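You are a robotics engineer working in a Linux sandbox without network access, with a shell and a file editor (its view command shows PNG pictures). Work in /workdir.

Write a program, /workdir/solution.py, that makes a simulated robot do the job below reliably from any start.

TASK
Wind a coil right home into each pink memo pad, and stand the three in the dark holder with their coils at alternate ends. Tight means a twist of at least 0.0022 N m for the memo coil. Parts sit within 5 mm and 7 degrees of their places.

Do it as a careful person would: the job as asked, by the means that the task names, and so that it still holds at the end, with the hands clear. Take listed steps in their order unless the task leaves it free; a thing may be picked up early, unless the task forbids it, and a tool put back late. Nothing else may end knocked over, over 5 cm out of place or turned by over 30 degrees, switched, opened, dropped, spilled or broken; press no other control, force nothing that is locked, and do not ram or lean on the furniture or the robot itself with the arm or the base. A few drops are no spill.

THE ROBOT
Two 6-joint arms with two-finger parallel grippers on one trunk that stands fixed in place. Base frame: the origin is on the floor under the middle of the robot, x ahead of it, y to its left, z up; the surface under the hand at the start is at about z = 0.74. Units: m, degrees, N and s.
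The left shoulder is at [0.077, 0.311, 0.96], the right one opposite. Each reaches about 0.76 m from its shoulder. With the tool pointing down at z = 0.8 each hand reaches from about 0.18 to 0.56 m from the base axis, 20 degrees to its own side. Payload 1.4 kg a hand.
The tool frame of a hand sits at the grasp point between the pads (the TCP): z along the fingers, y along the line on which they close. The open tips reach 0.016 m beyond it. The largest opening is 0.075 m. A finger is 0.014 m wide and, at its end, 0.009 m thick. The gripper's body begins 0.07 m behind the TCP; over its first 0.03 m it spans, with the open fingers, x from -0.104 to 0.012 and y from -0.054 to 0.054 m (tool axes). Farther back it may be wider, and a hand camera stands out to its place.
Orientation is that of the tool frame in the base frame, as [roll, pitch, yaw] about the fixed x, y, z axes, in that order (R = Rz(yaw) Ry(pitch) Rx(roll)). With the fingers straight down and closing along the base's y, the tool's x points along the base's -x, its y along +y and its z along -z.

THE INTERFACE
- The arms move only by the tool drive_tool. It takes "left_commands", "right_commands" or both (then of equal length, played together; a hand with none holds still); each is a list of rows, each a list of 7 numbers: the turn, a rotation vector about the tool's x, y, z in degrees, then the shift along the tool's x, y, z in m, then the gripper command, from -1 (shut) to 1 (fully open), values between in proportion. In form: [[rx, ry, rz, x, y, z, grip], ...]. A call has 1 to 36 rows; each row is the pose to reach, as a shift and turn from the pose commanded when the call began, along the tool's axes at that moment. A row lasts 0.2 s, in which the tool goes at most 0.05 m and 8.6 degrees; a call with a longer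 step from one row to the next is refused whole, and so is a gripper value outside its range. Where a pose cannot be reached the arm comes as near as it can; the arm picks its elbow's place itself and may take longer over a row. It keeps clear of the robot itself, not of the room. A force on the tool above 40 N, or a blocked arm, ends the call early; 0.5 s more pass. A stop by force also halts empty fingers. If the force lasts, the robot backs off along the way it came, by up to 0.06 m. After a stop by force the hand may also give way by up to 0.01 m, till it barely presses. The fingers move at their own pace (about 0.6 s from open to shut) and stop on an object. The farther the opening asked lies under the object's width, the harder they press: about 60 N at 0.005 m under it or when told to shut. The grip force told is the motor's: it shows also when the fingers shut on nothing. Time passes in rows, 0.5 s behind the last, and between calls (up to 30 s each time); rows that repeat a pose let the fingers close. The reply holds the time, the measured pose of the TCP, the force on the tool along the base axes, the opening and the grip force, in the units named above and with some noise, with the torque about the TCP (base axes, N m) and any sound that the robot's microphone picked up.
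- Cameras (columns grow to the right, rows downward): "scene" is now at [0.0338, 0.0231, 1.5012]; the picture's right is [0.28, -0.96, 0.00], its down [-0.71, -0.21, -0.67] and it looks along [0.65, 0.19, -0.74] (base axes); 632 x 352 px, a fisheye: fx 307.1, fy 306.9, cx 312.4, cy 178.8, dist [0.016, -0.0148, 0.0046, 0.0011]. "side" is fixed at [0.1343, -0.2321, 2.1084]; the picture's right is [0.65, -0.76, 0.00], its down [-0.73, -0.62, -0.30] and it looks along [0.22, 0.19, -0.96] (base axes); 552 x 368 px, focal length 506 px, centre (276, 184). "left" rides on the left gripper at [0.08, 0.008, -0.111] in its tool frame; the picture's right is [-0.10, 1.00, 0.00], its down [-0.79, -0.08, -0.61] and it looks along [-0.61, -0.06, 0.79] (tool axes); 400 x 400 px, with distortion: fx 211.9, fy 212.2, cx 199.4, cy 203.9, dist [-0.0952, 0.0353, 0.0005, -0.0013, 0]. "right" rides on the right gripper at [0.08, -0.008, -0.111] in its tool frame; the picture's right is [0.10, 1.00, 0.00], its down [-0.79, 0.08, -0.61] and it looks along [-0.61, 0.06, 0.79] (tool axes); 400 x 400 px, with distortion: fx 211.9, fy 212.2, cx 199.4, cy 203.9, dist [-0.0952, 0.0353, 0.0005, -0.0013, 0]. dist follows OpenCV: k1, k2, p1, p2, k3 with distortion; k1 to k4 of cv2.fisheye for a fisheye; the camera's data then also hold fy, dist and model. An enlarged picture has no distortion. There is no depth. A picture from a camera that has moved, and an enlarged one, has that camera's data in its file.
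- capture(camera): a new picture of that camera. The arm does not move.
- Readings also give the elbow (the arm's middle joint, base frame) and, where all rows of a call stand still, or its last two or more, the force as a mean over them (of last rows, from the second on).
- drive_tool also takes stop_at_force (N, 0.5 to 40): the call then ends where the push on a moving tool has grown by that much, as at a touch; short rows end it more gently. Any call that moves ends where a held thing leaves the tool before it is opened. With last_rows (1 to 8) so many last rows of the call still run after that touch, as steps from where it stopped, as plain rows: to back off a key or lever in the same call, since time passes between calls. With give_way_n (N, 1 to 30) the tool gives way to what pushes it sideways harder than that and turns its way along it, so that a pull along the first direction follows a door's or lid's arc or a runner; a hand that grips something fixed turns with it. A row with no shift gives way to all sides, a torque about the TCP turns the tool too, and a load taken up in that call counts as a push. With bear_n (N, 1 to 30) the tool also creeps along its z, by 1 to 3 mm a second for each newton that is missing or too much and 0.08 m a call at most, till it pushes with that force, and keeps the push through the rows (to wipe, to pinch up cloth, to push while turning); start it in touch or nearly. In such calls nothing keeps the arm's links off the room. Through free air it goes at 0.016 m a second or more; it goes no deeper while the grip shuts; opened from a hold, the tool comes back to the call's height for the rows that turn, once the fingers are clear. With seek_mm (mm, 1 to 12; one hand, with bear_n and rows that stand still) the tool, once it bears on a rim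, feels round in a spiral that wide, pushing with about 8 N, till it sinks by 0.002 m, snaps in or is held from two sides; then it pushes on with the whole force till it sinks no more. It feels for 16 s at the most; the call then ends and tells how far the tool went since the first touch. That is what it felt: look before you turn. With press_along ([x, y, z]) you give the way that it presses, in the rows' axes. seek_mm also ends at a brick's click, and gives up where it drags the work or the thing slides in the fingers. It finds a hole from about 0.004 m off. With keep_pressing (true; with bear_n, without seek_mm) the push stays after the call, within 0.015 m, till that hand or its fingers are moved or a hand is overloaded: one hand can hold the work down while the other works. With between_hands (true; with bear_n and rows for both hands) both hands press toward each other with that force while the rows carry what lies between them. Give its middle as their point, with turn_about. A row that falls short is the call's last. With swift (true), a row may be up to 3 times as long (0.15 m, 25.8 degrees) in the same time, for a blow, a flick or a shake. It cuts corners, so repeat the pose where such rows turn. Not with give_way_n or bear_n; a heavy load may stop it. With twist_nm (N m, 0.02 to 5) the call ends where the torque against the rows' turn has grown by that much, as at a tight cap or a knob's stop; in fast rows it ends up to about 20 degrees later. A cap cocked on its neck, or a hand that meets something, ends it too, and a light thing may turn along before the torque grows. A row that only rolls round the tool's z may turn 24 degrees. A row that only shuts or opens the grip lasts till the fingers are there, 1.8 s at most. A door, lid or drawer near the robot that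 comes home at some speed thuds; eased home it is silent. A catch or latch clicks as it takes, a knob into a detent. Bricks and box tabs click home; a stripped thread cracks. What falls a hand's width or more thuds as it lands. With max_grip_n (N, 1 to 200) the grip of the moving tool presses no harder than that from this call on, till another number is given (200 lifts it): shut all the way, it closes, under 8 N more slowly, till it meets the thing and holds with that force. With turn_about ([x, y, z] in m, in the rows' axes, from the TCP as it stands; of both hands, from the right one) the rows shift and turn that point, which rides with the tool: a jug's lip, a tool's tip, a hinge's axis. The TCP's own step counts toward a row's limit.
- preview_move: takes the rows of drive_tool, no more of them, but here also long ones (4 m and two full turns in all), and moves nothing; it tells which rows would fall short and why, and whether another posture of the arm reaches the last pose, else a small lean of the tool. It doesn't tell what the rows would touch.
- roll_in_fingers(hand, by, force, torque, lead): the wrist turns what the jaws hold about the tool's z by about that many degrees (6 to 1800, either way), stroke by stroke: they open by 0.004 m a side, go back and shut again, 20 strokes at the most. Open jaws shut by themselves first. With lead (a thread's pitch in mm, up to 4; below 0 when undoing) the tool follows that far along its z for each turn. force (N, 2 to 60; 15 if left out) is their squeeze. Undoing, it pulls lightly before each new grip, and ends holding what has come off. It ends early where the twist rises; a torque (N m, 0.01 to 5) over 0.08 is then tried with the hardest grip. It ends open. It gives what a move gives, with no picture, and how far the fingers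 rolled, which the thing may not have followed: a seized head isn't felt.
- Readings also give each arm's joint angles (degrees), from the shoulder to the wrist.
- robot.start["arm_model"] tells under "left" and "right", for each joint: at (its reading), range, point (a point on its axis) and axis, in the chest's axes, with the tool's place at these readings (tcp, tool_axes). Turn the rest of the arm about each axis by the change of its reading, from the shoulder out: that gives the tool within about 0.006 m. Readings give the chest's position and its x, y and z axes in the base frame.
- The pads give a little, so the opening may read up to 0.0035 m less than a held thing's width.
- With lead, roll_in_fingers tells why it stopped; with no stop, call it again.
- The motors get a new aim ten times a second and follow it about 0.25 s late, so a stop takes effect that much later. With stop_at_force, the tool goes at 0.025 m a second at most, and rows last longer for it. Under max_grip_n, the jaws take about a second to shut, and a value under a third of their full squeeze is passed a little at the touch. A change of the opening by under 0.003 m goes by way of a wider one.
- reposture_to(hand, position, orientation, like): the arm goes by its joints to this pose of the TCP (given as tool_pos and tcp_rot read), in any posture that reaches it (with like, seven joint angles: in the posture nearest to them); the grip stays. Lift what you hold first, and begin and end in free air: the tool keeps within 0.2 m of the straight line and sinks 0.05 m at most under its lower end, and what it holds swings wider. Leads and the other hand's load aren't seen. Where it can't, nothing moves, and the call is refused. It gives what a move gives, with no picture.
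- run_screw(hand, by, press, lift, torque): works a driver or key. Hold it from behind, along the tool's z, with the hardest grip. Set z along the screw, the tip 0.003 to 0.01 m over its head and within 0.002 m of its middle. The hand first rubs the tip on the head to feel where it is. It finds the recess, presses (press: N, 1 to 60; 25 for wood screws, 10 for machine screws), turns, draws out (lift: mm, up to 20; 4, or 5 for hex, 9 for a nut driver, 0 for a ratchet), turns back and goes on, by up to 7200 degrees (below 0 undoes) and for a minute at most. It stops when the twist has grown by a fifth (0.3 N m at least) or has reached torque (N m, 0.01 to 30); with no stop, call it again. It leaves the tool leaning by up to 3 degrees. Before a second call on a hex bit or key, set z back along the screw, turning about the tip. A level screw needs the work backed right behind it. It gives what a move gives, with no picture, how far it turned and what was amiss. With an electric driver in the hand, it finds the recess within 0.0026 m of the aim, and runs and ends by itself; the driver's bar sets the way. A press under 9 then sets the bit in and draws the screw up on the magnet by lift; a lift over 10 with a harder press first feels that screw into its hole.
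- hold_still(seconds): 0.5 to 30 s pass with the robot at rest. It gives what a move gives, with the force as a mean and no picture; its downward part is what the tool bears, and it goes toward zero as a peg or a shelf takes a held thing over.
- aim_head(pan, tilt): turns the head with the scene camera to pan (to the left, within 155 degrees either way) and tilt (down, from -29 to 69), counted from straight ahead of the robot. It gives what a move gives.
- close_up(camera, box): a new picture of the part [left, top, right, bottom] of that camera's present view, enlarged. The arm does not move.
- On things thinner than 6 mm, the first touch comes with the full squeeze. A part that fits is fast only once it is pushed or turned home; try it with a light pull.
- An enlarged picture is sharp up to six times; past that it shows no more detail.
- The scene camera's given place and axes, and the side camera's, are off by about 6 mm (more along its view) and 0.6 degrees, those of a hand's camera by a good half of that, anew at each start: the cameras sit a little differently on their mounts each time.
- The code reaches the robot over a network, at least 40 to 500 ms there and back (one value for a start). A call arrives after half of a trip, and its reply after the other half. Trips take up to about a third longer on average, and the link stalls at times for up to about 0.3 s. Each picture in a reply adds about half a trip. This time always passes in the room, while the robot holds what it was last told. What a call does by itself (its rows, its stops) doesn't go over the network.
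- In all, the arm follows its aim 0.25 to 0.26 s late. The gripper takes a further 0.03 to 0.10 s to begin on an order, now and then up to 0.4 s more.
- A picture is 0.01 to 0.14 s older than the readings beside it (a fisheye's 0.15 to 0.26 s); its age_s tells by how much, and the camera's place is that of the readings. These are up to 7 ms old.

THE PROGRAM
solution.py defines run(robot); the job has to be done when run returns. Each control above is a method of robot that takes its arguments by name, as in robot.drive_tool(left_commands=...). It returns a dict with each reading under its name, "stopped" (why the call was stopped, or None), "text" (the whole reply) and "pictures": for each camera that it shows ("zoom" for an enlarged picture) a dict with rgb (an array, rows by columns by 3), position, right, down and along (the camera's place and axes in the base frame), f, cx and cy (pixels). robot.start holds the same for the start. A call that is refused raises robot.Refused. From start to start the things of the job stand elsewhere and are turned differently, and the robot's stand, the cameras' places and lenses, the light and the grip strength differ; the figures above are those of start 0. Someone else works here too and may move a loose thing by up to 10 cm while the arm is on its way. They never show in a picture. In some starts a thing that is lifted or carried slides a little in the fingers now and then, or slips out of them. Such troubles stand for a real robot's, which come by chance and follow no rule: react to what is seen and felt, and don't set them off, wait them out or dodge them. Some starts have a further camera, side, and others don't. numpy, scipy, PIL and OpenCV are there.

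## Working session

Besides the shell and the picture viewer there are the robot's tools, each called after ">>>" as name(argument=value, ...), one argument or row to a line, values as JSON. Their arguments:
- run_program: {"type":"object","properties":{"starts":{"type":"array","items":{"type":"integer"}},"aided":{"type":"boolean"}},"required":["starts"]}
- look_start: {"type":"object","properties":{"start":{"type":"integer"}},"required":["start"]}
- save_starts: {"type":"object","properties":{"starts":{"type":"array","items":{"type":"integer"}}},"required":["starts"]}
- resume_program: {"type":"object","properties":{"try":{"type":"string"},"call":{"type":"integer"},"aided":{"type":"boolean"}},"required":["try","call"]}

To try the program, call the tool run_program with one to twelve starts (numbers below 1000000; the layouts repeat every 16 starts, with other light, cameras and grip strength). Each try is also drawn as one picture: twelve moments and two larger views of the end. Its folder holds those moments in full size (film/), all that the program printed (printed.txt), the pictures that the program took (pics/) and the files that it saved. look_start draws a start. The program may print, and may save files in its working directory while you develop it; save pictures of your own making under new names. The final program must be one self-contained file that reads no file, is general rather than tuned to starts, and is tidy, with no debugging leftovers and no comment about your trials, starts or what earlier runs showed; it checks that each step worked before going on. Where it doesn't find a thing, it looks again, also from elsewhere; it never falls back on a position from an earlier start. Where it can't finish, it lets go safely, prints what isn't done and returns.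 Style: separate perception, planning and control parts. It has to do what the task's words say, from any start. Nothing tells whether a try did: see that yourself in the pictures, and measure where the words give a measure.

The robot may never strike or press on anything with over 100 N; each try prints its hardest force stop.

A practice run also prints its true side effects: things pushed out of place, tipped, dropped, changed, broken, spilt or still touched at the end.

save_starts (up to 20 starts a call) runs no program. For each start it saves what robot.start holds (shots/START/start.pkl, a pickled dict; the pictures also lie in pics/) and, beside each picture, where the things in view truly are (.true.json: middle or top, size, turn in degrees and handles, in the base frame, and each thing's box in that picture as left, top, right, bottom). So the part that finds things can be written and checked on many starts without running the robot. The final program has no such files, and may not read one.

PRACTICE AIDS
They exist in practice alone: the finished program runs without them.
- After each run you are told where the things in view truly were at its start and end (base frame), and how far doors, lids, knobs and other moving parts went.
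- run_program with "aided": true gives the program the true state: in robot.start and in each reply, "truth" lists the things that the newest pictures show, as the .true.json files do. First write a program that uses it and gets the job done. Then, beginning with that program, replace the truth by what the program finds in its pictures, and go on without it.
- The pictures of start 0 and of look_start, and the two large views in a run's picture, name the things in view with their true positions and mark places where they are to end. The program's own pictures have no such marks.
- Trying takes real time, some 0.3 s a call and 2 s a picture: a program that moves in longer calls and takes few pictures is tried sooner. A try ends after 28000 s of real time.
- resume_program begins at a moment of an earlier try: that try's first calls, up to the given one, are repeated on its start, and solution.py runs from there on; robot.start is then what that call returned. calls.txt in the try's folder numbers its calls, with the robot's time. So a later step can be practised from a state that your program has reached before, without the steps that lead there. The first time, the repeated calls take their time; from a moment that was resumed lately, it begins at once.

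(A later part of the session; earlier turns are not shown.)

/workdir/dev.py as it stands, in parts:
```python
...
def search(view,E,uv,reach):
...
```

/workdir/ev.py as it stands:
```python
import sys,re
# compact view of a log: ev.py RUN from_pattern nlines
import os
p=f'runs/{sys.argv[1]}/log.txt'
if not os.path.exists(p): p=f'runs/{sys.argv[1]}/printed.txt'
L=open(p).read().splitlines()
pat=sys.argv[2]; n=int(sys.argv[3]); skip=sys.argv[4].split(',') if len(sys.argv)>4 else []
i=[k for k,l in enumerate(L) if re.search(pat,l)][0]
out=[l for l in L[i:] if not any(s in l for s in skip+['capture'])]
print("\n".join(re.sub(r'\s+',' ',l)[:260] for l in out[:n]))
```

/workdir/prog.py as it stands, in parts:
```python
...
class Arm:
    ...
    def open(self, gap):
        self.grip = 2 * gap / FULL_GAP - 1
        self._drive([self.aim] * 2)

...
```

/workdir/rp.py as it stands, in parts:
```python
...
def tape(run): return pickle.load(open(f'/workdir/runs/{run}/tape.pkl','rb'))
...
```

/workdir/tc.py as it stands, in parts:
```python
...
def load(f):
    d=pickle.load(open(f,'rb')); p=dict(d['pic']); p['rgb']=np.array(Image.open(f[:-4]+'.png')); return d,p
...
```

```bash
cd /workdir
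cat > yaw.py <<'E'
import sys,pickle,numpy as np
for run in sys.argv[1:]:
    t=pickle.load(open(f'runs/{run}/tape.pkl','rb')); hist={}
    for i,c in enumerate(t):
        tr=c[2].get('truth')
        if not tr: continue
        pads=[x for x in tr if 'pad' in x['name']]; coils=[x for x in tr if 'coil' in x['name']]
        for co in coils:
            for p in pads:
                a=np.radians(p['yaw']); e=np.array(p['centre'][:2])-0.044*np.array([np.cos(a),np.sin(a)])
                if np.linalg.norm(e-co['centre'][:2])<0.004 and co['centre'][2]-p['centre'][2]<0.016:
                    key=co.get('id',co['name']); y=round((co['yaw']-p['yaw']+180)%360-180)
                    k=(round(p['centre'][0],2),round(p['centre'][1],2))
                    h=hist.setdefault(k,[])
                    if not h or abs(h[-1][1]-y)>1: h.append((i,y))
    print(run,'; '.join(f"{k}:"+','.join(f"{i}:{y}" for i,y in h) for k,h in hist.items()))
E
python3 yaw.py 020_start27 020_start34 020_start35 020_start28 020_start32; python3 - <<'E'
import pickle
t=pickle.load(open('/workdir/runs/020_start27/tape.pkl','rb'))
print([c[2]['truth'] for c in t if c[2].get('truth')][-1][-2])
E
```

```text
020_start27 (0.52, 0.03):112:78,118:-70; (0.52, 0.08):212:21,217:18,218:-70; (0.51, 0.08):219:-69; (0.51, 0.14):309:128,315:-31; (0.35, 0.02):344:-69,398:-30,472:-70; (0.51, -0.25):370:-69; (0.51, -0.18):419:-30; (0.51, -0.19):424:-31; (0.35, 0.03):469:-69; (0.52, -0.22):492:-68
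020_start34 (0.52, 0.03):115:76,120:74,121:-69; (0.52, 0.08):216:54,227:-69; (0.51, 0.08):222:-69; (0.51, 0.13):324:109; (0.52, 0.13):328:108,333:-50; (0.51, 0.14):329:-50; (0.52, 0.14):330:-50; (0.51, 0.02):360:-69; (0.51, -0.25):361:-69; (0.51, -0.26):365:-69; (0.35, 0.03):403:-50,455:-69; (0.35, 0.02):406:-50,458:-69; (0.51, -0.18):426:-50; (0.51, -0.19):429:-50; (0.52, -0.22):479:-69
020_start35 (0.52, 0.07):114:76,119:72,120:-69; (0.51, 0.07):134:-69; (0.51, 0.13):219:84,227:-70; (0.52, 0.13):226:84,232:-70; (0.52, 0.18):316:97,322:-50; (0.35, 0.02):363:-69,429:-50,482:-70; (0.35, 0.01):366:-69,426:-50,489:-70; (0.51, -0.2):386:-69; (0.51, -0.14):450:-50; (0.52, -0.17):509:-70
020_start28 (0.52, -0.03):128:63,134:-77,140:-79; (0.52, 0.03):229:0,234:-31,235:-69; (0.52, 0.09):326:14,332:-69; (0.52, 0.08):330:14,331:4,337:-69; (0.51, -0.3):361:-79; (0.35, 0.01):387:-69; (0.51, -0.23):414:-70; (0.51, -0.24):417:-70; (0.52, -0.24):444:-70; (0.52, -0.27):484:-69
020_start32 (0.52, -0.03):123:77,130:-64,135:-80; (0.52, -0.02):129:-64
{'name': 'memo coil', 'centre': [0.561, -0.22, 0.792], 'size': [0.015, 0.015, 0.076], 'yaw': 112.0, 'tilt': 0, 'foot_top_z': [0.754, 0.83]}
```

```bash
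cd /workdir
cat > yaw2.py <<'E'
import sys,pickle,numpy as np,glob,re
for d in sys.argv[1:]:
  for f in sorted(glob.glob(f'runs/{d}*/tape.pkl'),key=lambda s:int(re.search(r'start(\d+)',s).group(1))):
    t=pickle.load(open(f,'rb')); hist={}
    for i,c in enumerate(t):
        tr=c[2].get('truth')
        if not tr: continue
        pads=[x for x in tr if 'pad' in x['name']]; coils=[x for x in tr if 'coil' in x['name']]
        for co in coils:
            for p in pads:
                a=np.radians(p['yaw']); e=np.array(p['centre'][:2])-0.044*np.array([np.cos(a),np.sin(a)])
                if np.linalg.norm(e-co['centre'][:2])<0.004 and co['centre'][2]-p['centre'][2]<0.016 and p['centre'][1]>-0.04 and p['centre'][0]>0.45 and abs(p['centre'][2]-0.781)<0.002:
                    y=round((co['yaw']-p['yaw']+180)%360-180)
                    h=hist.setdefault(round((p['centre'][1]+0.025)/0.05),[])
                    if not h or abs(h[-1]-y)>1: h.append(y)
    L=open(f.replace('tape.pkl','log.txt')).read()
    print(f[5:16],list(hist.values()),[re.sub(r'[a-zA-Z=(), ]+',' ',x).strip() for x in re.findall(r'bind coil \d pad \d (.*)',L)])
E
python3 yaw2.py 018 019 020
```

```text
Traceback (most recent call last):
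  File "/workdir/yaw2.py", line 16, in <module>
    L=open(f.replace('tape.pkl','log.txt')).read()
      ~~~~^^^^^^^^^^^^^^^^^^^^^^^^^^^^^^^^^
FileNotFoundError: [Errno 2] No such file or directory: 'runs/018_start0/log.txt'
```

```bash
cd /workdir; sed -i "s#L=open(f.replace('tape.pkl','log.txt')).read()#import os; g=f.replace('tape.pkl','log.txt'); L=open(g if os.path.exists(g) else f.replace('tape.pkl','printed.txt')).read()#" yaw2.py; python3 yaw2.py 018 019 020
```

```text
018_start0/ [[63, -76, -78], [-24, -36, -69], [45, 39, -70]] ['20 30 -110', '15 70 -130', '15 80 -120']
018_start1/ [[60, -75], [2, -67], [87, -69]] ['25 30 -110', '15 60 -130', '15 80 -120']
018_start2/ [[80, -64], [81, -64], [87, -70]] ['15 50 -120', '15 70 -130', '15 80 -120']
018_start3/ [[78, 76, -70], [92, -70], [84, -69]] ['15 80 -120', '15 80 -120', '15 90 -130']
018_start4/ [[-27, -69], [15, -5, -70], [81, -70]] ['15 60 -130', '15 80 -120', '15 80 -120']
018_start5/ [[59, -69], [81, -69], [74, -70]] ['15 50 -110', '15 80 -120', '15 90 -130']
018_start6/ [[76, -70], [11, 5, -71], [68, -70]] ['15 50 -120', '15 80 -120', '15 90 -130']
018_start7/ [[4, -8, -69], [45, 34, -70], [19, 6, -69]] ['15 70 -130', '15 80 -120', '15 80 -120']
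018_start8/ [[54, -70], [95, -64], [92, -67]] ['15 50 -110', '15 80 -120', '15 80 -120']
018_start9/ [[56, -69], [29, 26, -70], [117, 107, -31]] ['15 40 -110', '15 70 -130', '15 90 -130']
018_start10 [[46, 41, -70], [-14, -70], [-15, -70]] ['15 80 -120', '15 90 -120', '15 90 -120']
018_start11 [[82, -69], [74, -70], [88, -70]] ['15 50 -120', '15 80 -120', '15 80 -120']
019_start12 [[36, -84, -89], [6, -11, -69], [118, -30]] ['20 20 -100', '15 70 -130', '15 80 -120']
019_start13 [[16, 2, -69], [72, 74, -69], [-14, -70]] ['15 80 -120', '15 90 -130', '15 90 -120']
019_start14 [[47, 45, 37, -70], [96, 98, -70], [-10, -16, -70, -66]] ['15 80 -120', '15 90 -130', '15 90 -120']
019_start15 [[53, 46, -64], [81, -70], [-17, -70]] ['15 80 -120', '15 90 -130', '15 90 -120']
019_start16 [[63, -76, -78], [68, -69], [126, -30]] ['25 30 -110', '15 70 -130', '15 80 -120']
019_start17 [[64, 62, -79], [-53, -70], [82, -70]] ['30 30 -110', '15 60 -120', '15 80 -120']
019_start18 [[76, -70], [51, 47, -69], [47, 33, -62]] ['15 50 -120', '15 70 -130', '15 80 -120']
019_start19 [[81, -67], [94, -68], [83, -69]] ['15 80 -120', '15 80 -120', '15 90 -130']
019_start20 [[3, 1, -70], [81, 92, -69], [109, -67, -70]] ['15 60 -130', '15 80 -120', '15 80 -120']
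019_start21 [[46, 43, -70], [-21, -28, -68], [47, 45, -68]] ['15 50 -110', '15 80 -120', '15 90 -130']
019_start22 [[76, 74, -69], [86, -70], [118, -34]] ['15 50 -120', '15 80 -120', '15 90 -130']
019_start23 [[34, 29, -72], [53, -69], [75, 52, -70]] ['15 70 -130', '15 80 -120', '15 80 -120']
020_start24 [[82, 76, -69], [-9, -23, -70], [50, -69]] ['15 50 -110', '15 80 -120', '15 80 -120']
020_start25 [[55, -69], [76, -71], [81, 79, -70]] ['15 40 -110', '15 70 -130', '15 90 -130']
020_start26 [[89, -70], [-14, -70], [-14, -67]] ['15 80 -120', '15 90 -120', '15 90 -120']
020_start27 [[78, -70], [21, 18, -70], [128, -31]] ['15 50 -120', '15 80 -120', '15 80 -120']
020_start28 [[63, -77, -79], [0, -31, -69], [14, 4, -69]] ['25 30 -110', '15 70 -130', '15 80 -120']
020_start29 [] ['15 80 -120', '15 80 -120', '15 80 -120', '15 80 -120']
020_start30 [[45, -67], [82, -70], [-14, -70]] ['15 80 -120', '15 90 -130', '15 90 -120']
020_start31 [] ['15 80 -120', '15 80 -120', '15 80 -120', '15 80 -120']
020_start32 [[77, -64, -79]] ['25 30 -110', '15 70 -130', '15 70 -130', '15 70 -130', '15 70 -130']
020_start33 [] ['30 30 -110', '25 30 -100', '30 30 -110', '30 30 -110']
020_start34 [[76, 74, -69], [54, -69], [109, -50]] ['15 50 -120', '15 70 -130', '15 80 -120']
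020_start35 [[76, 72, -69], [84, -70], [97, -50]] ['15 80 -120', '15 80 -120', '15 80 -120', '15 90 -130', '15 90 -130', '15 90 -130']
```

```bash
cd /workdir
cat > tr.py <<'E'
import sys,pickle,numpy as np
np.set_printoptions(precision=3,suppress=True)
t=pickle.load(open(f'runs/{sys.argv[1]}/tape.pkl','rb')); y=float(sys.argv[4])
for i in range(int(sys.argv[2]),int(sys.argv[3])):
    n,kw,r=t[i]
    if n!='drive_tool' and n!='capture': continue
    co=[x for x in r.get('truth',[]) if 'coil' in x['name'] and abs(x['centre'][1]-y)<0.02]
    rows=kw.get('left_commands')
    print(i,n[:5],len(rows) if rows else '',rows and round(rows[-1][-1],2),r.get('left_tcp_rot'),r.get('left_tool_pos'),'gap',r.get('left_finger_gap'),r.get('left_grasp_force'),[(c['yaw'],c['foot_top_z'][0],c['tilt']) for c in co], r.get('stopped') or '')
E
python3 tr.py 020_start27 206 232 0.08; echo; python3 tr.py 020_start27 303 330 0.135
```

```text
206 drive 28 -1.0 [179.4, 14.8, 61.3] [0.4724, 0.0808, 0.8301] gap 0.0141 5.6 [(-135.0, 0.762, 3)] 
207 drive 2 -0.25 [179.3, 14.7, 61.0] [0.4724, 0.0797, 0.8304] gap 0.0279 0.1 [(-134.0, 0.761, 0)] 
208 captu  None None None gap None None [(-134.0, 0.761, 0)] 
210 drive 28 -0.25 [-178.5, 15.0, -98.9] [0.4734, 0.0756, 0.8341] gap 0.0279 0.1 [(-134.0, 0.761, 0)] 
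211 drive 2 -1.0 [-179.0, 14.8, -98.6] [0.4721, 0.0755, 0.8331] gap 0.0138 8.8 [(-139.0, 0.761, 0)] 
212 drive 28 -1.0 [179.3, 15.0, 61.0] [0.4718, 0.0786, 0.8285] gap 0.0138 8.7 [(20.0, 0.756, 0)] 
213 drive 2 -0.25 [179.6, 15.0, 61.2] [0.4717, 0.0795, 0.8289] gap 0.028 0.0 [(20.0, 0.756, 0)] 
214 captu  None None None gap None None [(20.0, 0.756, 0)] 
216 drive 28 -0.25 [-178.4, 15.0, -98.6] [0.4733, 0.0761, 0.8327] gap 0.028 0.1 [(21.0, 0.756, 0)] 
217 drive 2 -1.0 [-179.0, 14.7, -98.7] [0.4723, 0.076, 0.8321] gap 0.014 6.7 [(18.0, 0.758, 0)] 
218 drive 28 -1.0 [179.5, 15.1, 61.6] [0.4715, 0.0797, 0.8303] gap 0.0139 5.3 [(-71.0, 0.756, 1)] 
219 drive 2 -0.25 [179.5, 15.0, 61.6] [0.4719, 0.0798, 0.8305] gap 0.0278 0.1 [(-70.0, 0.754, 0)] 
220 captu  None None None gap None None [(-70.0, 0.754, 0)] 
222 drive 28 -0.25 [-178.5, 15.1, -98.6] [0.4729, 0.0768, 0.8335] gap 0.0278 0.1 [(-70.0, 0.754, 0)] 
223 drive 2 -1.0 [-178.7, 14.8, -98.6] [0.4719, 0.0769, 0.8329] gap 0.0139 10.2 [(-70.0, 0.754, 0)] 
224 drive 28 -1.0 [179.3, 14.8, 61.5] [0.4718, 0.0806, 0.8328] gap 0.0138 6.6 [(-71.0, 0.755, 1)] 
225 drive 2 -0.25 [179.3, 14.8, 61.4] [0.4716, 0.08, 0.8324] gap 0.0281 0.0 [(-70.0, 0.754, 0)] 
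226 captu  None None None gap None None [(-70.0, 0.754, 0)] 
228 drive 28 -0.25 [-178.3, 14.7, -98.8] [0.4721, 0.0762, 0.8324] gap 0.0281 0.0 [(-70.0, 0.754, 0)] 
229 drive 2 -1.0 [-178.7, 14.8, -98.7] [0.4715, 0.0758, 0.8322] gap 0.0137 10.1 [(-70.0, 0.755, 0)] 
230 drive 28 -1.0 [179.3, 14.6, 61.4] [0.4719, 0.0801, 0.8331] gap 0.0137 7.7 [(-70.0, 0.755, 4)] 
231 drive 2 -0.25 [179.2, 14.8, 61.1] [0.4721, 0.0802, 0.8322] gap 0.0277 0.2 [(-70.0, 0.754, 0)] 

303 drive 28 -1.0 [179.3, 15.1, 61.1] [0.4699, 0.1351, 0.8295] gap 0.0143 10.7 [(-34.0, 0.762, 0)] 
304 drive 2 -0.25 [179.4, 14.9, 61.1] [0.4704, 0.136, 0.8294] gap 0.0279 0.1 [(-34.0, 0.762, 0)] 
305 captu  None None None gap None None [(-34.0, 0.762, 0)] 
307 drive 28 -0.25 [-178.6, 14.9, -98.8] [0.4708, 0.132, 0.8327] gap 0.0279 0.1 [(-34.0, 0.762, 0)] 
308 drive 2 -1.0 [-178.6, 14.9, -98.5] [0.471, 0.1318, 0.833] gap 0.0138 9.0 [(-33.0, 0.762, 0)] 
309 drive 28 -1.0 [179.3, 15.1, 61.3] [0.4695, 0.1361, 0.8288] gap 0.0138 9.6 [(127.0, 0.758, 0)] 
310 drive 2 -0.25 [179.5, 14.8, 61.1] [0.47, 0.1358, 0.8282] gap 0.0277 0.1 [(127.0, 0.758, 0)] 
311 captu  None None None gap None None [(127.0, 0.758, 0)] 
313 drive 28 -0.25 [-178.7, 15.0, -98.6] [0.4687, 0.1315, 0.8323] gap 0.0277 0.0 [(128.0, 0.758, 0)] 
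314 drive 2 -1.0 [-178.6, 15.0, -98.7] [0.4687, 0.1312, 0.8319] gap 0.0138 9.4 [(127.0, 0.758, 0)] 
315 drive 28 -1.0 [179.7, 14.8, 61.6] [0.4681, 0.1352, 0.8288] gap 0.014 8.3 [(-32.0, 0.755, 0)] 
316 drive 2 -0.25 [179.8, 14.8, 61.6] [0.4683, 0.1354, 0.8284] gap 0.0278 0.0 [(-32.0, 0.754, 0)] 
317 captu  None None None gap None None [(-32.0, 0.754, 0)] 
319 drive 28 -0.25 [-178.8, 15.1, -98.8] [0.4686, 0.1313, 0.8329] gap 0.0278 0.1 [(-31.0, 0.754, 0)] 
320 drive 2 -1.0 [-178.8, 15.1, -98.8] [0.4679, 0.1309, 0.8327] gap 0.0135 10.6 [(-31.0, 0.754, 0)] 
321 drive 28 -1.0 [179.2, 14.5, 61.7] [0.4683, 0.1354, 0.8316] gap 0.0138 9.1 [(-32.0, 0.754, 0)] 
322 drive 2 -0.25 [179.2, 14.5, 61.0] [0.4685, 0.1354, 0.832] gap 0.028 0.1 [(-32.0, 0.754, 0)] 
323 captu  None None None gap None None [(-32.0, 0.754, 0)] 
325 drive 28 -0.25 [-178.7, 15.0, -98.8] [0.4684, 0.1311, 0.8333] gap 0.028 0.2 [(-32.0, 0.754, 0)] 
326 drive 2 -1.0 [-178.7, 15.0, -98.6] [0.4683, 0.1306, 0.8328] gap 0.0138 9.6 [(-31.0, 0.754, 0)] 
327 drive 28 -1.0 [179.2, 14.5, 61.6] [0.4678, 0.1356, 0.8321] gap 0.0142 8.3 [(-32.0, 0.755, 1)] 
328 drive 2 -0.25 [179.1, 14.5, 60.9] [0.4682, 0.1354, 0.8316] gap 0.0281 0.0 [(-31.0, 0.754, 0)] 
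329 drive 4 -0.25 [179.5, 14.5, 60.9] [0.4669, 0.1355, 0.859] gap 0.0281 0.1 [(-31.0, 0.754, 0)] 
```

```bash
cd /workdir; python3 ev.py 020_start31 '^bind' 200 plain | cut -c1-200 | sed 's/; [0-9 ]*pad[^;]*//g' | awk 'NR>8' | grep -v "observe\|close_up" | cut -c1-170 | head -64
```

```text
 drive left 7 deg [-0.18 0.12 -0. ] mm [0.6 0.49 0.9 ] [0.5 0.1 0. ] 0.0349 
 drive left 2 deg [-0.21 0.21 -0. ] mm [-0.41 0.86 -0.17] [ 0.9 0.3 -0.7] 0.0349 
 drive left 2 deg [-0.18 0.12 -0. ] mm [-0.23 0.45 0.08] [-0.2 1.2 -0.6] 0.0349 
 drive left 2 deg [ 0. 0.18 -0.05] mm [-0.33 0.55 -0.02] [-0.1 0. -0.1] 0.0142 
 drive left 3 deg [-0. -0. 0.] mm [-0.18 0. -1.56] [-1.1 -0.2 -0.6] 0.0142 
 drive left 2 deg [-0.03 0.09 0. ] mm [-0.38 -0.4 -1.46] [ 0.25 0.06 -0.5 ] 0.0242 
 drive left 4 deg [-0. -0. 0.] mm [ 0.72 -0.2 -0.56] [-0.02 0.2 -0.04] 0.0138 
bind coil 1 pad 1 Strokes(lean=15, first=80, last=-120)
 drive left 22 deg [ 3.36 0.88 -15.3 ] mm [ 2.78 180.65 -43.19] [ 1.1 0.4 -0.4] 0.0001 stopped in row 7 (left hand): the held thing left the tool; the commanded pose is n
 drive left 2 deg [-0.04 0.09 0. ] mm [-0.1 -0.3 -0.3] [-0.03 -0.16 0.06] 0.0282 
 drive left 8 deg [ 0. -0. -0.1] mm [ 0.39 -0.49 -1.68] [ 0. 0.4 -0.5] 0.0282 
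bind coil 1 pad 1 Strokes(lean=15, first=80, last=-120)
 drive left 2 deg [-0.04 0.09 -0.1 ] mm [ 0.59 -0.59 -0.58] [ 0.39 0.01 -0.47] 0.035 
 drive left 5 deg [-0. -0.15 0.1 ] mm [ 0.26 -0.54 -0.17] [-0.8 0.3 1.1] 0.035 
 truth pad [0.465, 0.125, 0.781] y0.0 t0 f0.752; coil [0.425, 0.349, 0.79] y5.0 t0 f0.752; coil [0.475, 0.35, 0.79] y
 coil [0] [0]
 coil [0] [0]
 truth pad [0.465, 0.125, 0.781] y0.0 t0 f0.752; coil [0.425, 0.349, 0.79] y5.0 t0 f0.752; coil [0.475, 0.35, 0.79] y
 coil [0] [0]
 coil [0] [0]
 drive left 6 deg [-0.23 0.17 -0.12] mm [ 0.8 0.19 -0.99] [-0.8 0.2 -0.5] 0.035 
 truth pad [0.465, 0.125, 0.781] y0.0 t0 f0.752; coil [0.425, 0.349, 0.79] y5.0 t0 f0.752; coil [0.475, 0.35, 0.79] y
 coil [0] [0]
 coil [0] [0]
 drive left 10 deg [-0.23 0.18 0.11] mm [ 0.34 0.21 -0.24] [-0.7 -0.1 0.4] 0.035 
 truth pad [0.465, 0.125, 0.781] y0.0 t0 f0.752; coil [0.425, 0.349, 0.79] y5.0 t0 f0.752; coil [0.475, 0.35, 0.79] y
 coil [0] [0]
 coil [0] [0]
 drive left 14 deg [-0.47 0.16 -0.01] mm [-0.39 -0.1 0.22] [-0.5 0. 0.6] 0.035 
 truth pad [0.465, 0.125, 0.781] y0.0 t0 f0.752; coil [0.425, 0.349, 0.79] y5.0 t0 f0.752; coil [0.475, 0.35, 0.79] y
 coil [5] [39]
 coil [1] [71]
 drive left 8 deg [-0.14 0.19 0.14] mm [-0.24 0.61 -1.09] [ 0.3 0. -0.2] 0.035 
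bind coil 1 pad 1 Strokes(lean=15, first=80, last=-120)
 drive left 2 deg [-0.14 0.19 0.14] mm [-0.14 0.61 -1.09] [ 0.11 -0.04 -0.63] 0.035 
 drive left 13 deg [-0.2 0.35 0.08] mm [-0.07 -0.26 -0.85] [0. 0.6 0. ] 0.035 
 truth pad [0.465, 0.125, 0.781] y0.0 t0 f0.752; coil [0.425, 0.349, 0.79] y5.0 t0 f0.752; coil [0.475, 0.35, 0.79] y
 coil [0] [0]
 coil [0] [0]
 truth pad [0.465, 0.125, 0.781] y0.0 t0 f0.752; coil [0.425, 0.349, 0.79] y5.0 t0 f0.752; coil [0.475, 0.35, 0.79] y
 coil [0] [0]
 coil [0] [0]
 drive left 6 deg [-0.25 0.06 -0.26] mm [ 0.25 -0.3 -0.37] [-0.9 -0.4 0.2] 0.035 
 truth pad [0.465, 0.125, 0.781] y0.0 t0 f0.752; coil [0.425, 0.349, 0.79] y5.0 t0 f0.752; coil [0.475, 0.35, 0.79] y
 coil [0] [0]
 coil [0] [0]
 drive left 10 deg [-0.05 -0.01 0.26] mm [ 0.11 0.65 -0.59] [ 0.3 -0.3 0.3] 0.035 
 truth pad [0.465, 0.125, 0.781] y0.0 t0 f0.752; coil [0.425, 0.349, 0.79] y5.0 t0 f0.752; coil [0.475, 0.35, 0.79] y
 coil [0] [0]
 coil [0] [0]
 drive left 14 deg [-0.42 0.03 -0.28] mm [-0.6 -0.42 -0.04] [-0.2 0.6 -0.2] 0.035 
 truth pad [0.465, 0.125, 0.781] y0.0 t0 f0.752; coil [0.425, 0.349, 0.79] y5.0 t0 f0.752; coil [0.475, 0.35, 0.79] y
 coil [4] [34]
 coil [4] [23]
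 drive left 8 deg [-0.15 0.25 -0.04] mm [-0.53 -0.17 -2.08] [ 0.3 -0.2 -1.2] 0.035 
 drive left 14 deg [-0.31 0.09 0.06] mm [-0.58 -0.18 -2.23] [ 0.07 -0.19 -0.38] 0.035 
 drive right 4 deg [ 0.18 -0.14 0.04] mm [ 0.03 1.69 -0.13] [ 0.86 -0.11 0.42] 0.0751 
```

```bash
cd /workdir; python3 ev.py 020_start33 '^bind' 110 plain,observe,close_up,truth,fit | awk 'NR>12' | cut -c1-150 | head -50; python3 rp.py 020_start31; python3 rp.py 020_start33
```

```text
 coil [213] [223]
 see coil 1 deg [ 0.15 0.02 40. ] mm [-0.8 0.17 1.73]
 coil on thread deg [ 0.57 0.24 60.01] mm [-1.17 1.54 70.8 ]
 centre_on left [-0.06]
 drive left 6 deg [0.1 0.2 0.03] mm [-0.58 0.54 0.91] [0. 0. 0.] 0.0142 
 drive left 2 deg [0.1 0.2 0.03] mm [-1.19 0.9 1.43] [ 0.1 0.1 -0.6] 0.0142 
 drive left 2 deg [ 0. 0.02 -0.07] mm [-0.61 -0.04 0.59] [-1.1 0.8 -0.7] 0.0142 
 drive left 2 deg [ 0. 0.02 -0.07] mm [-0.19 -0.57 0.27] [-0.6 1.5 -0.2] 0.0142 
 drive left 2 deg [ 0.24 0.28 -0.07] mm [-0.97 0.1 -0.71] [ 0.8 -0.4 0.8] 0.0142 
 drive left 2 deg [0.1 0.2 0.03] mm [-0.75 0.5 -0.97] [-1.6 -0.3 -0.4] 0.0142 
 drive left 2 deg [ 0. 0.02 -0.07] mm [-0.15 -0.49 0.14] [-1. 0.6 -1.6] 0.0142 
 drive left 2 deg [ 0.24 0.28 -0.07] mm [-1.06 0.21 -1.22] [ 0.3 -1.1 0.7] 0.0142 
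 drive left 2 deg [0. 0.02 0.03] mm [-0.19 0.14 -0.11] [0.1 1. 0.6] 0.0142 
 drive left 2 deg [ 0.17 0.24 -0.02] mm [-0.66 0.1 -0.64] [ 0.3 -0.6 -0.2] 0.0142 
 see pad 1 deg [ 0.04 -0.05 -0.06] mm [ 0.15 -0.08 0.01]
 coil [222] [232]
 see coil 1 deg [ -0.04 -0.01 -10. ] mm [ 0.03 -0.03 -0.18]
 coil on thread deg [ 0.13 0.16 49.94] mm [-0.12 -0.31 60.21]
 drive left 4 deg [ 0.27 0.25 -0.1 ] mm [-0.8 0.73 -1.22] [ 2. -1.5 -0.6] 0.0142 
 drive left 20 deg [-0.13 -0.22 0.32] mm [0.21 0.24 0.34] [-1.6 0.7 -0.6] 0.0142 
 see pad 1 deg [-0.27 0.03 -0.09] mm [-0.32 0.28 0. ]
 coil [242] [244]
 see coil 1 deg [ 0.01 -0. -10. ] mm [0.18 0.54 0.04]
 coil on thread deg [ 0.29 -0.19 -99.45] mm [-0.87 1.77 53.25]
 drive left 2 deg [-0.13 0.05 -0.03] mm [-0.19 0.14 0.04] [-0.57 0.37 -0.04] 0.0279 
 see pad 1 deg [0.04 0.01 0.02] mm [0.03 0.01 0.01]
 coil [96] [181]
 coil on thread deg [ 0.29 -0.19 -99.45] mm [-9.87 1.77 53.25]
 see pad 1 deg [-0.11 -0.01 0.03] mm [ 0.01 -0.1 0. ]
 coil [97] [181]
 coil on thread deg [ 0.29 -0.19 -99.45] mm [-9.87 1.77 53.25]
 drive left 6 deg [-0.15 0.11 -0.22] mm [-0.79 0.23 -1.72] [ 1.4 0.4 -0.1] 0.0279 
 see pad 1 deg [ 0.3 -0.03 0.21] mm [-0.12 0.06 0. ]
 coil [87] [177]
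 coil on thread deg [ 0.29 -0.19 -99.45] mm [-9.87 1.77 53.25]
 drive left 5 deg [-0.08 0.33 -0.14] mm [-1.03 0.46 -1.67] [ 0.9 -0.1 -0.6] 0.0279 
 see pad 1 deg [-0.07 0.02 -0.01] mm [-0.62 -0.36 -0.01]
 coil [74] [154]
 coil on thread deg [ 0.29 -0.19 -99.45] mm [-9.87 1.77 53.25]
 drive left 8 deg [-0.15 -0.11 -0.1 ] mm [-1.02 0.31 -1.84] [-0.1 0.3 -0.5] 0.0279 
bind coil 1 pad 1 Strokes(lean=25, first=30, last=-100)
 drive left 2 deg [-0.15 -0.11 -0.1 ] mm [-0.92 0.31 -1.64] [ 0.23 0.11 -0.3 ] 0.0279 
 see pad 1 deg [ 0.19 -0.1 0.22] mm [0.37 0.5 0.01]
 coil [91] [147]
 see coil 1 deg [-0.25 0.39 -0. ] mm [ 0.87 0.67 -53.31]
 coil on thread deg [ -0.22 -0.12 -99.45] mm [-9.15 2.3 -0.06]
 drive left 12 deg [-0.04 -0.14 -0.36] mm [-0.31 -0.11 0.98] [-1.2 0.7 0.3] 0.0279 
 drive left 2 deg [-0.09 -0.06 -0.06] mm [-0.51 -0.01 -0.22] [ 0.25 -0.31 0.16] 0.0134 
 drive left 19 deg [ 0.14 -0.02 0.15] mm [-0.26 0.56 0.51] [ 0.2 -0.3 -0.7] 0.0125 
 drive left 2 deg [0.25 0.05 0.11] mm [-1.16 0.26 -0.19] [0.45 0.04 0.24] 0.0274 
[(5, 'cap'), (6, 'clo'), (7, 'clo'), (8, 'clo'), (10, 'cap'), (12, 'cap'), (14, 'cap'), (16, 'cap'), (18, 'cap'), (21, 'cap'), (23, 'cap'), (25, 'cap'), (27, 'cap'), (29, 'cap'), (32, 'cap'), (33, 'clo'), (46, 'cap'), (47, 'clo'), (48, 'cap'), (49, 'clo'), (51, 'cap'), (52, 'clo'), (54, 'cap'), (55, 'clo'), (57, 'cap'), (58, 'clo'), (62, 'cap'), (63, 'clo'), (64, 'cap'), (65, 'clo'), (67, 'cap'), (68, 'clo'), (70, 'cap'), (71, 'clo'), (73, 'cap'), (74, 'clo')]
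[(5, 'cap'), (6, 'clo'), (7, 'clo'), (8, 'clo'), (10, 'cap'), (12, 'cap'), (14, 'cap'), (16, 'cap'), (18, 'cap'), (21, 'cap'), (23, 'cap'), (25, 'cap'), (27, 'cap'), (29, 'cap'), (32, 'cap'), (33, 'clo'), (40, 'cap'), (41, 'clo'), (52, 'cap'), (53, 'clo'), (56, 'cap'), (57, 'clo'), (59, 'cap'), (60, 'clo'), (61, 'cap'), (62, 'clo'), (64, 'cap'), (65, 'clo'), (67, 'cap'), (68, 'clo'), (71, 'cap'), (72, 'clo'), (77, 'cap'), (78, 'clo'), (79, 'cap'), (80, 'clo'), (82, 'cap'), (83, 'clo'), (85, 'cap'), (86, 'clo'), (89, 'cap'), (90, 'clo'), (91, 'cap'), (92, 'clo'), (94, 'cap'), (95, 'clo'), (97, 'cap'), (98, 'clo'), (100, 'cap'), (101, 'clo'), (104, 'cap'), (105, 'clo'), (106, 'cap'), (107, 'clo'), (109, 'cap'), (110, 'clo')]
```

```bash
cd /workdir
cat > slides.py <<'E'
import sys,pickle,numpy as np,glob,re
from scipy.spatial.transform import Rotation as R
for d in sys.argv[1:]:
  for f in sorted(glob.glob(f'runs/{d}*/tape.pkl'),key=lambda s:int(re.search(r'start(\d+)',s).group(1))):
    t=pickle.load(open(f,'rb')); out=[]
    for hand in ('left','right'):
        cur=None
        for i,(n,kw,r) in enumerate(t):
            rows=kw.get(hand+'_commands')
            if not rows or 'truth' not in r: continue
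            shut=rows[-1][-1]==-1; p=np.array(r[hand+'_tool_pos'])
            if not shut:
                if cur and cur['zmax']-cur['z0']>0.02: out.append(f"{cur['k'][0]}{cur['d']*1e3:.0f}" + (f"@{cur['at']}" if cur['at'] else ''))
                cur=None; continue
            k=cur['k'] if cur else ('pad' if r[hand+'_finger_gap']<0.011 else 'coil')
            c=[x for x in r['truth'] if k in x['name'] and np.linalg.norm(np.array(x['centre'][:2])-p[:2])<0.022]
            if not c: continue
            rel=c[0]['centre'][2]-p[2]
            if cur is None: cur=dict(k=k,rel=rel,z0=p[2],zmax=p[2],d=0,at=None,i=i)
            cur['zmax']=max(cur['zmax'],p[2])
            if abs(rel-cur['rel'])>abs(cur['d']): cur['d']=rel-cur['rel']
            if abs(cur['d'])>0.004 and not cur['at']: cur['at']=i-cur['i']
    print(f[5:16],' '.join(out))
E
python3 slides.py 018 019 020
echo lateral after entry; grep -h "coil on thread" runs/019_start*/log.txt runs/020_start{24,25,26,27,28,30,34,35}/log.txt | sed 's/.*mm \[//; s/\]//' | awk '$3<55.5 && $3>50 {print sqrt($1*$1+$2*$2)}' | sort -n | tail -4; echo home; grep -h "   home" runs/020*/log.txt | awk '{printf "%s ", $2}'
```

```text
018_start0/ c-3 c-2 c1 p-1 p1 p3 p2 p3
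018_start1/ c-6@3 c-4@12 c-4 p-1 p1 p3 p3 p2
018_start2/ c-3 c-1 c-1 p-2 p-6@1 p-1 p2
018_start3/ c-1 c1 c1 p2 p1 p1 p4 p3 p2
018_start4/ c-3 c-1 c-1 p-1 p0 p2 p2 p1
018_start5/ c-3 c-2 c-1
018_start6/ c-2 c-1 c-2 p-1 p1 p2 p2 p1
018_start7/ c1 c2 c4 p-1 p-1 p3 p3 p3
018_start8/ c-4 c-2 c-2 p-2 p-2 p4 p5@27 p3
018_start9/ c-3 c-3 c-1 p-2 p-1 p3 p3 p2
018_start10 c-1 c-1 c2 p-2 p-3 p-3 p3 p2 p3
018_start11 c-3 c-1 c1 p-10@2 p4
019_start12 c-5@3 c-3 c-3 p-3 p-1 p3 p-1 p2
019_start13 c-3 c-1 c-1 p-4 p-5@7 p-4@5 p2 p1 p2
019_start14 c1 c1 c2 p-1 p-1 p-1 p3 p2 p2
019_start15 c-12@1 c-1 c1 p-2 p-3 p-6@2 p2 p2
019_start16 c-2 c-1 c-1 p-1 p-1 p3 p-5@2 p3
019_start17 c-3 c-2 c2 p-1 p1 p3 p3 p-1
019_start18 c-3 c-1 c1 p-1 p-1 p-1 p2 p-1
019_start19 c-2 c1 c2 p-4@1 p1 p-9@2 p-3 p2 p3
019_start20 c-2 c-1 c1 p-1 p-1 p2 p2 p2
019_start21 c-4 c-2 c-2 p-1 p-2 p-5@2 p-2 p2 p3
019_start22 c-3 c-1 c-4@1 p-4 p-1 p2 p-6@2 p1
019_start23 c2 c2 c3 p1 p1 p-6@2 p-5@1 p2
020_start24 c-4 c-2 c-1 p-2 p-1 p3 p4 p3 p4@18
020_start25 c-3 c-2 c-1 p-3 p-8@2 p-12@1 p2 p2
020_start26 c-1 c1 c-1 p-6@2 p-4 p-6@2 p5@6 p2 p4
020_start27 c-2 c-1 c1 p-1 p-1 p4@10 p4@10 p3 p3
020_start28 c-3 c-3 c-8@2 p-17@1 p-1 p-3 p1 p2
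020_start29 c-0
020_start30 c-2 c1 c2 p-1 p-1 p-9@1 p-18@2 p-7@2 p-1
020_start31 
020_start32 c-2 c-1
020_start33 c-3
020_start34 c-3 c-1 c1 p-2 p-1 p-1 p2 p-1 p1
020_start35 c-1 c1 c1 p1 p-1 p1 p3 p3 p3
lateral after entry
0.990051
1.17924
1.22381
1.34183
home
-15 26 -23 -22 -24 -26 7 19 19 -6 13 32 -57 27 23 17 27 -7 -54 3 -35 -56 5 -32 48 
```

```bash
cd /workdir
cat > held.py <<'E'
import sys,pickle,numpy as np
np.set_printoptions(precision=1,suppress=True)
run,hand,k,nth=sys.argv[1],sys.argv[2],sys.argv[3],int(sys.argv[4]); N=int(sys.argv[5]) if len(sys.argv)>5 else 12
t=pickle.load(open(f'runs/{run}/tape.pkl','rb')); n=-1; was=False; cnt=0
for i,(nm,kw,r) in enumerate(t):
    rows=kw.get(hand+'_commands')
    if not rows: continue
    shut=rows[-1][-1]==-1; p=np.array(r[hand+'_tool_pos'])
    if shut and not was:
        mine=(r[hand+'_finger_gap']<0.011)==(k=='pad') and (k=='pad' or p[1]>t[-1][2].get('truth',[{}])[0].get('x',0)+float(sys.argv[6]))
        if mine: n+=1
        cnt=0
    was=shut
    if shut and mine and n==nth and cnt<N:
        cnt+=1
        c=sorted([x for x in r['truth'] if k in x['name']],key=lambda x:np.linalg.norm(np.array(x['centre'])-p))
        c=c[0] if c else None
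        print(i,len(rows),p*1e3,'gap',r[hand+'_finger_gap'],r[hand+'_grasp_force'],c and ((np.array(c['centre'])-p)*1e3,c['yaw'],c['tilt'],c['foot_top_z'][0]),r[hand+'_ft_force'],r['stopped'] or '')
E
python3 held.py 020_start30 right pad 0 16; echo; python3 held.py 020_start30 right pad 1 8;  echo; python3 held.py 019_start15 left coil 0 6 0.3; echo;  python3 held.py 020_start25 right pad 0 6; grep -n "see pad\|^take\|entry\|   down" runs/020_start30/log.txt | sed 's/ \+/ /g' | awk '/take pad 3 right/{f=1} f' | head -14
```

```text
351 2 [350.   -3.8 785.7] gap 0.0074 17.7 (array([  2. ,   0.8, -16.7]), -56.0, 0, 0.74) [0.7, 0.2, 0.2] 
352 10 [349.4  -3.8 834.6] gap 0.0074 17.5 (array([  1.6,   0.8, -16.6]), -56.0, 0, 0.789) [-0.3, -0.9, -0.4] 
353 20 [ 505.3 -204.9  835.4] gap 0.0071 42.0 (array([ -1.3,   1.9, -33.4]), 0.0, 3, 0.771) [-0.4, 0.2, 0.2] 
356 2 [ 510.7 -205.2  834.7] gap 0.0071 42.3 (array([ -0.7,   1.2, -33.7]), 0.0, 2, 0.77) [-2.7, -0.2, -0.2] 
357 2 [ 512.  -205.3  833.6] gap 0.0071 42.2 (array([ -1. ,   2.3, -33.6]), -1.0, 2, 0.769) [-1.6, 0.3, 0.0] 
358 2 [ 511.9 -205.9  833.8] gap 0.0071 41.5 (array([ -0.9,   1.9, -33.8]), -1.0, 2, 0.769) [-0.3, 0.1, -0.9] 
361 2 [ 509.  -207.   837.2] gap 0.0071 42.3 (array([  0. ,   2. , -34.2]), -1.0, 1, 0.773) [0.7, 0.3, -0.6] 
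362 2 [ 508.5 -207.2  839.4] gap 0.0071 42.1 (array([  0.5,   2.2, -33.4]), -1.0, 0, 0.776) [0.9, 0.2, -0.4] 
365 2 [ 508.4 -207.9  840.3] gap 0.0071 41.8 (array([  0.6,   0.9, -33.3]), -1.0, 0, 0.778) [1.0, 0.8, -0.2] 
366 2 [ 507.7 -206.9  840.5] gap 0.0071 42.1 (array([  1.3,  -0.1, -33.5]), -1.0, 0, 0.778) [1.0, 0.2, 0.0] 
367 2 [ 507.8 -207.1  839.8] gap 0.0071 42.1 (array([  1.2,   1.1, -33.8]), -1.0, 0, 0.777) [1.1, 0.1, -0.4] 
370 2 [ 508.9 -206.4  842. ] gap 0.0071 42.3 (array([  1.1,   0.4, -33. ]), 0.0, 0, 0.78) [-0.2, -0.8, -1.3] 
371 2 [ 507.9 -205.5  841.5] gap 0.0071 41.6 (array([  1.1,   0.5, -33.5]), 0.0, 0, 0.779) [-0.1, 0.4, 0.5] 
374 2 [ 506.3 -205.5  840. ] gap 0.0071 42.2 (array([  0.7,   0.5, -33. ]), 0.0, 0, 0.778) [0.7, 0.1, -0.8] 
375 2 [ 506.7 -205.4  840.2] gap 0.0071 42.0 (array([  1.3,   0.4, -33.2]), 0.0, 0, 0.778) [0.2, -0.3, -1.1] 
376 2 [ 506.7 -205.3  840.3] gap 0.0071 42.2 (array([  1.3,   0.3, -33.3]), 0.0, 0, 0.778) [-0.5, 0.5, -0.1] 

421 2 [346.9  17.1 787.1] gap 0.0072 37.2 (array([  1.1,   0.9, -18.1]), -60.0, 0, 0.74) [1.1, 0.8, 1.8] 
422 10 [347.   17.  834.6] gap 0.0072 37.7 (array([  1. ,   1. , -18.6]), -60.0, 0, 0.787) [-0.3, 0.5, -1.4] 
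423 18 [ 508.8 -137.2  837. ] gap 0.0068 35.9 (array([ -0.8,   3.2, -24. ]), 0.0, 0, 0.784) [-1.4, -0.4, -0.5] 
426 3 [ 508.6 -138.7  832.2] gap 0.0068 35.4 (array([ -0.6,   2.7, -24.2]), 0.0, 0, 0.779) [0.5, -0.3, 0.0] 
427 2 [ 508.6 -138.7  830.5] gap 0.0068 36.0 (array([ -0.6,   2.7, -23.5]), 0.0, 0, 0.777) [-0.9, -0.4, -0.1] 
428 2 [ 508.6 -138.7  830.5] gap 0.0068 36.2 (array([ -0.6,   2.7, -23.5]), 0.0, 0, 0.777) [-0.5, 0.3, -1.3] 
429 2 [ 508.  -139.1  828.6] gap 0.0068 35.7 (array([ -1. ,   3.1, -24.6]), 0.0, 0, 0.775) [1.7, 0.4, -0.7] 
430 2 [ 509.1 -139.   831. ] gap 0.0068 35.5 (array([ -0.1,   3. , -25. ]), 0.0, 0, 0.777) [1.6, 1.0, -0.4] 

37 2 [424.1 348.3 818.3] gap 0.014 6.7 (array([  0.9,   0.7, -28.3]), -89.0, 0, 0.752) [-0.3, 0.3, 0.1] 
38 8 [422.2 348.4 853.7] gap 0.0139 5.8 (array([  1.8,   0.6, -39.7]), -84.0, 0, 0.776) [0.2, -0.4, -0.4] 
39 6 [423.5 349.6 903.9] gap 0.0139 5.5 (array([  1.5,  -0.6, -38.9]), -84.0, 0, 0.827) [-0.2, 0.4, 0.0] 
40 21 [419.  121.5 889.5] gap 0.0139 5.0 (array([  2. ,   4.5, -39.5]), -64.0, 0, 0.812) [0.4, 0.6, 0.0] 
43 2 [419.  121.5 889.4] gap 0.0139 5.3 (array([  2. ,   4.5, -39.4]), -64.0, 0, 0.812) [-0.2, 0.4, 0.1] 
44 2 [419.5 120.7 888.1] gap 0.0139 5.1 (array([  1.5,   4.3, -40.1]), -64.0, 0, 0.81) [0.0, 0.7, -0.3] 

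342 2 [509.6  21.6 799.6] gap 0.0074 18.0 (array([  1.4,   3.4, -18.6]), -1.0, 0, 0.752) [0.7, 0.8, 2.6] 
343 8 [508.9  21.8 835.9] gap 0.0068 16.4 (array([  2.1,   4.2, -30.9]), -1.0, 5, 0.771) [-0.5, 0.2, -0.5] 
344 29 [ 507.7 -254.   837.6] gap 0.0068 16.9 (array([  2.3,   3. , -28.6]), 0.0, 6, 0.776) [-1.0, 0.0, 0.1] 
347 3 [ 507.4 -257.1  833.7] gap 0.0068 16.7 (array([  1.6,   3.1, -28.7]), -1.0, 6, 0.772) [0.2, -0.9, -0.4] 
350 2 [ 504.4 -258.2  839.2] gap 0.0068 16.6 (array([  1.6,   2.2, -29.2]), -1.0, 5, 0.777) [0.9, -0.5, -0.7] 
351 2 [ 504.  -257.9  842.2] gap 0.0068 16.2 (array([  2. ,   0.9, -29.2]), -1.0, 5, 0.78) [0.0, 0.3, -0.6] 
1018:take pad 3 right [ 0. 0. 0.04 -0. 10. 0. ]
1032: see pad 3 deg [ 0.46 -0.11 0.01] mm [0.09 0.7 0.85]
1056: see pad 3 deg [0.08 0.21 0.6 ] mm [ 0.45 0.94 -6.73]
1082: see pad 3 deg [-0.04 0.04 -0. ] mm [-0.09 -0.06 0. ]
1086: entry [-5.74 -0.05 9. ] [-0.04 0.07 0.17]
1106: see pad 3 deg [-0.01 0.01 0.09] mm [ 0.04 0.05 -0.1 ]
1111: down [-1.25 -0.18 0.25]
1121: see pad 3 deg [-0.08 0.12 -0.21] mm [-0.14 -0.36 -0.25]
1125:take pad 2 left [ 0. 0. 0.04 -0. 10. 0. ]
1135: see pad 2 deg [-0.47 -0.21 0.3 ] mm [-0.18 -0.08 -0.02]
1161: see pad 2 deg [0.02 0.56 0.07] mm [ 0.07 1.05 -5.22]
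1167: down [-1.57 -0.33 2.73]
1181: see pad 2 deg [-0.12 0.06 0.04] mm [ 1.01 -0.07 -3.13]
1183:take pad 2 right [ 0. 0. 0.04 180. 10. 0. ]
```

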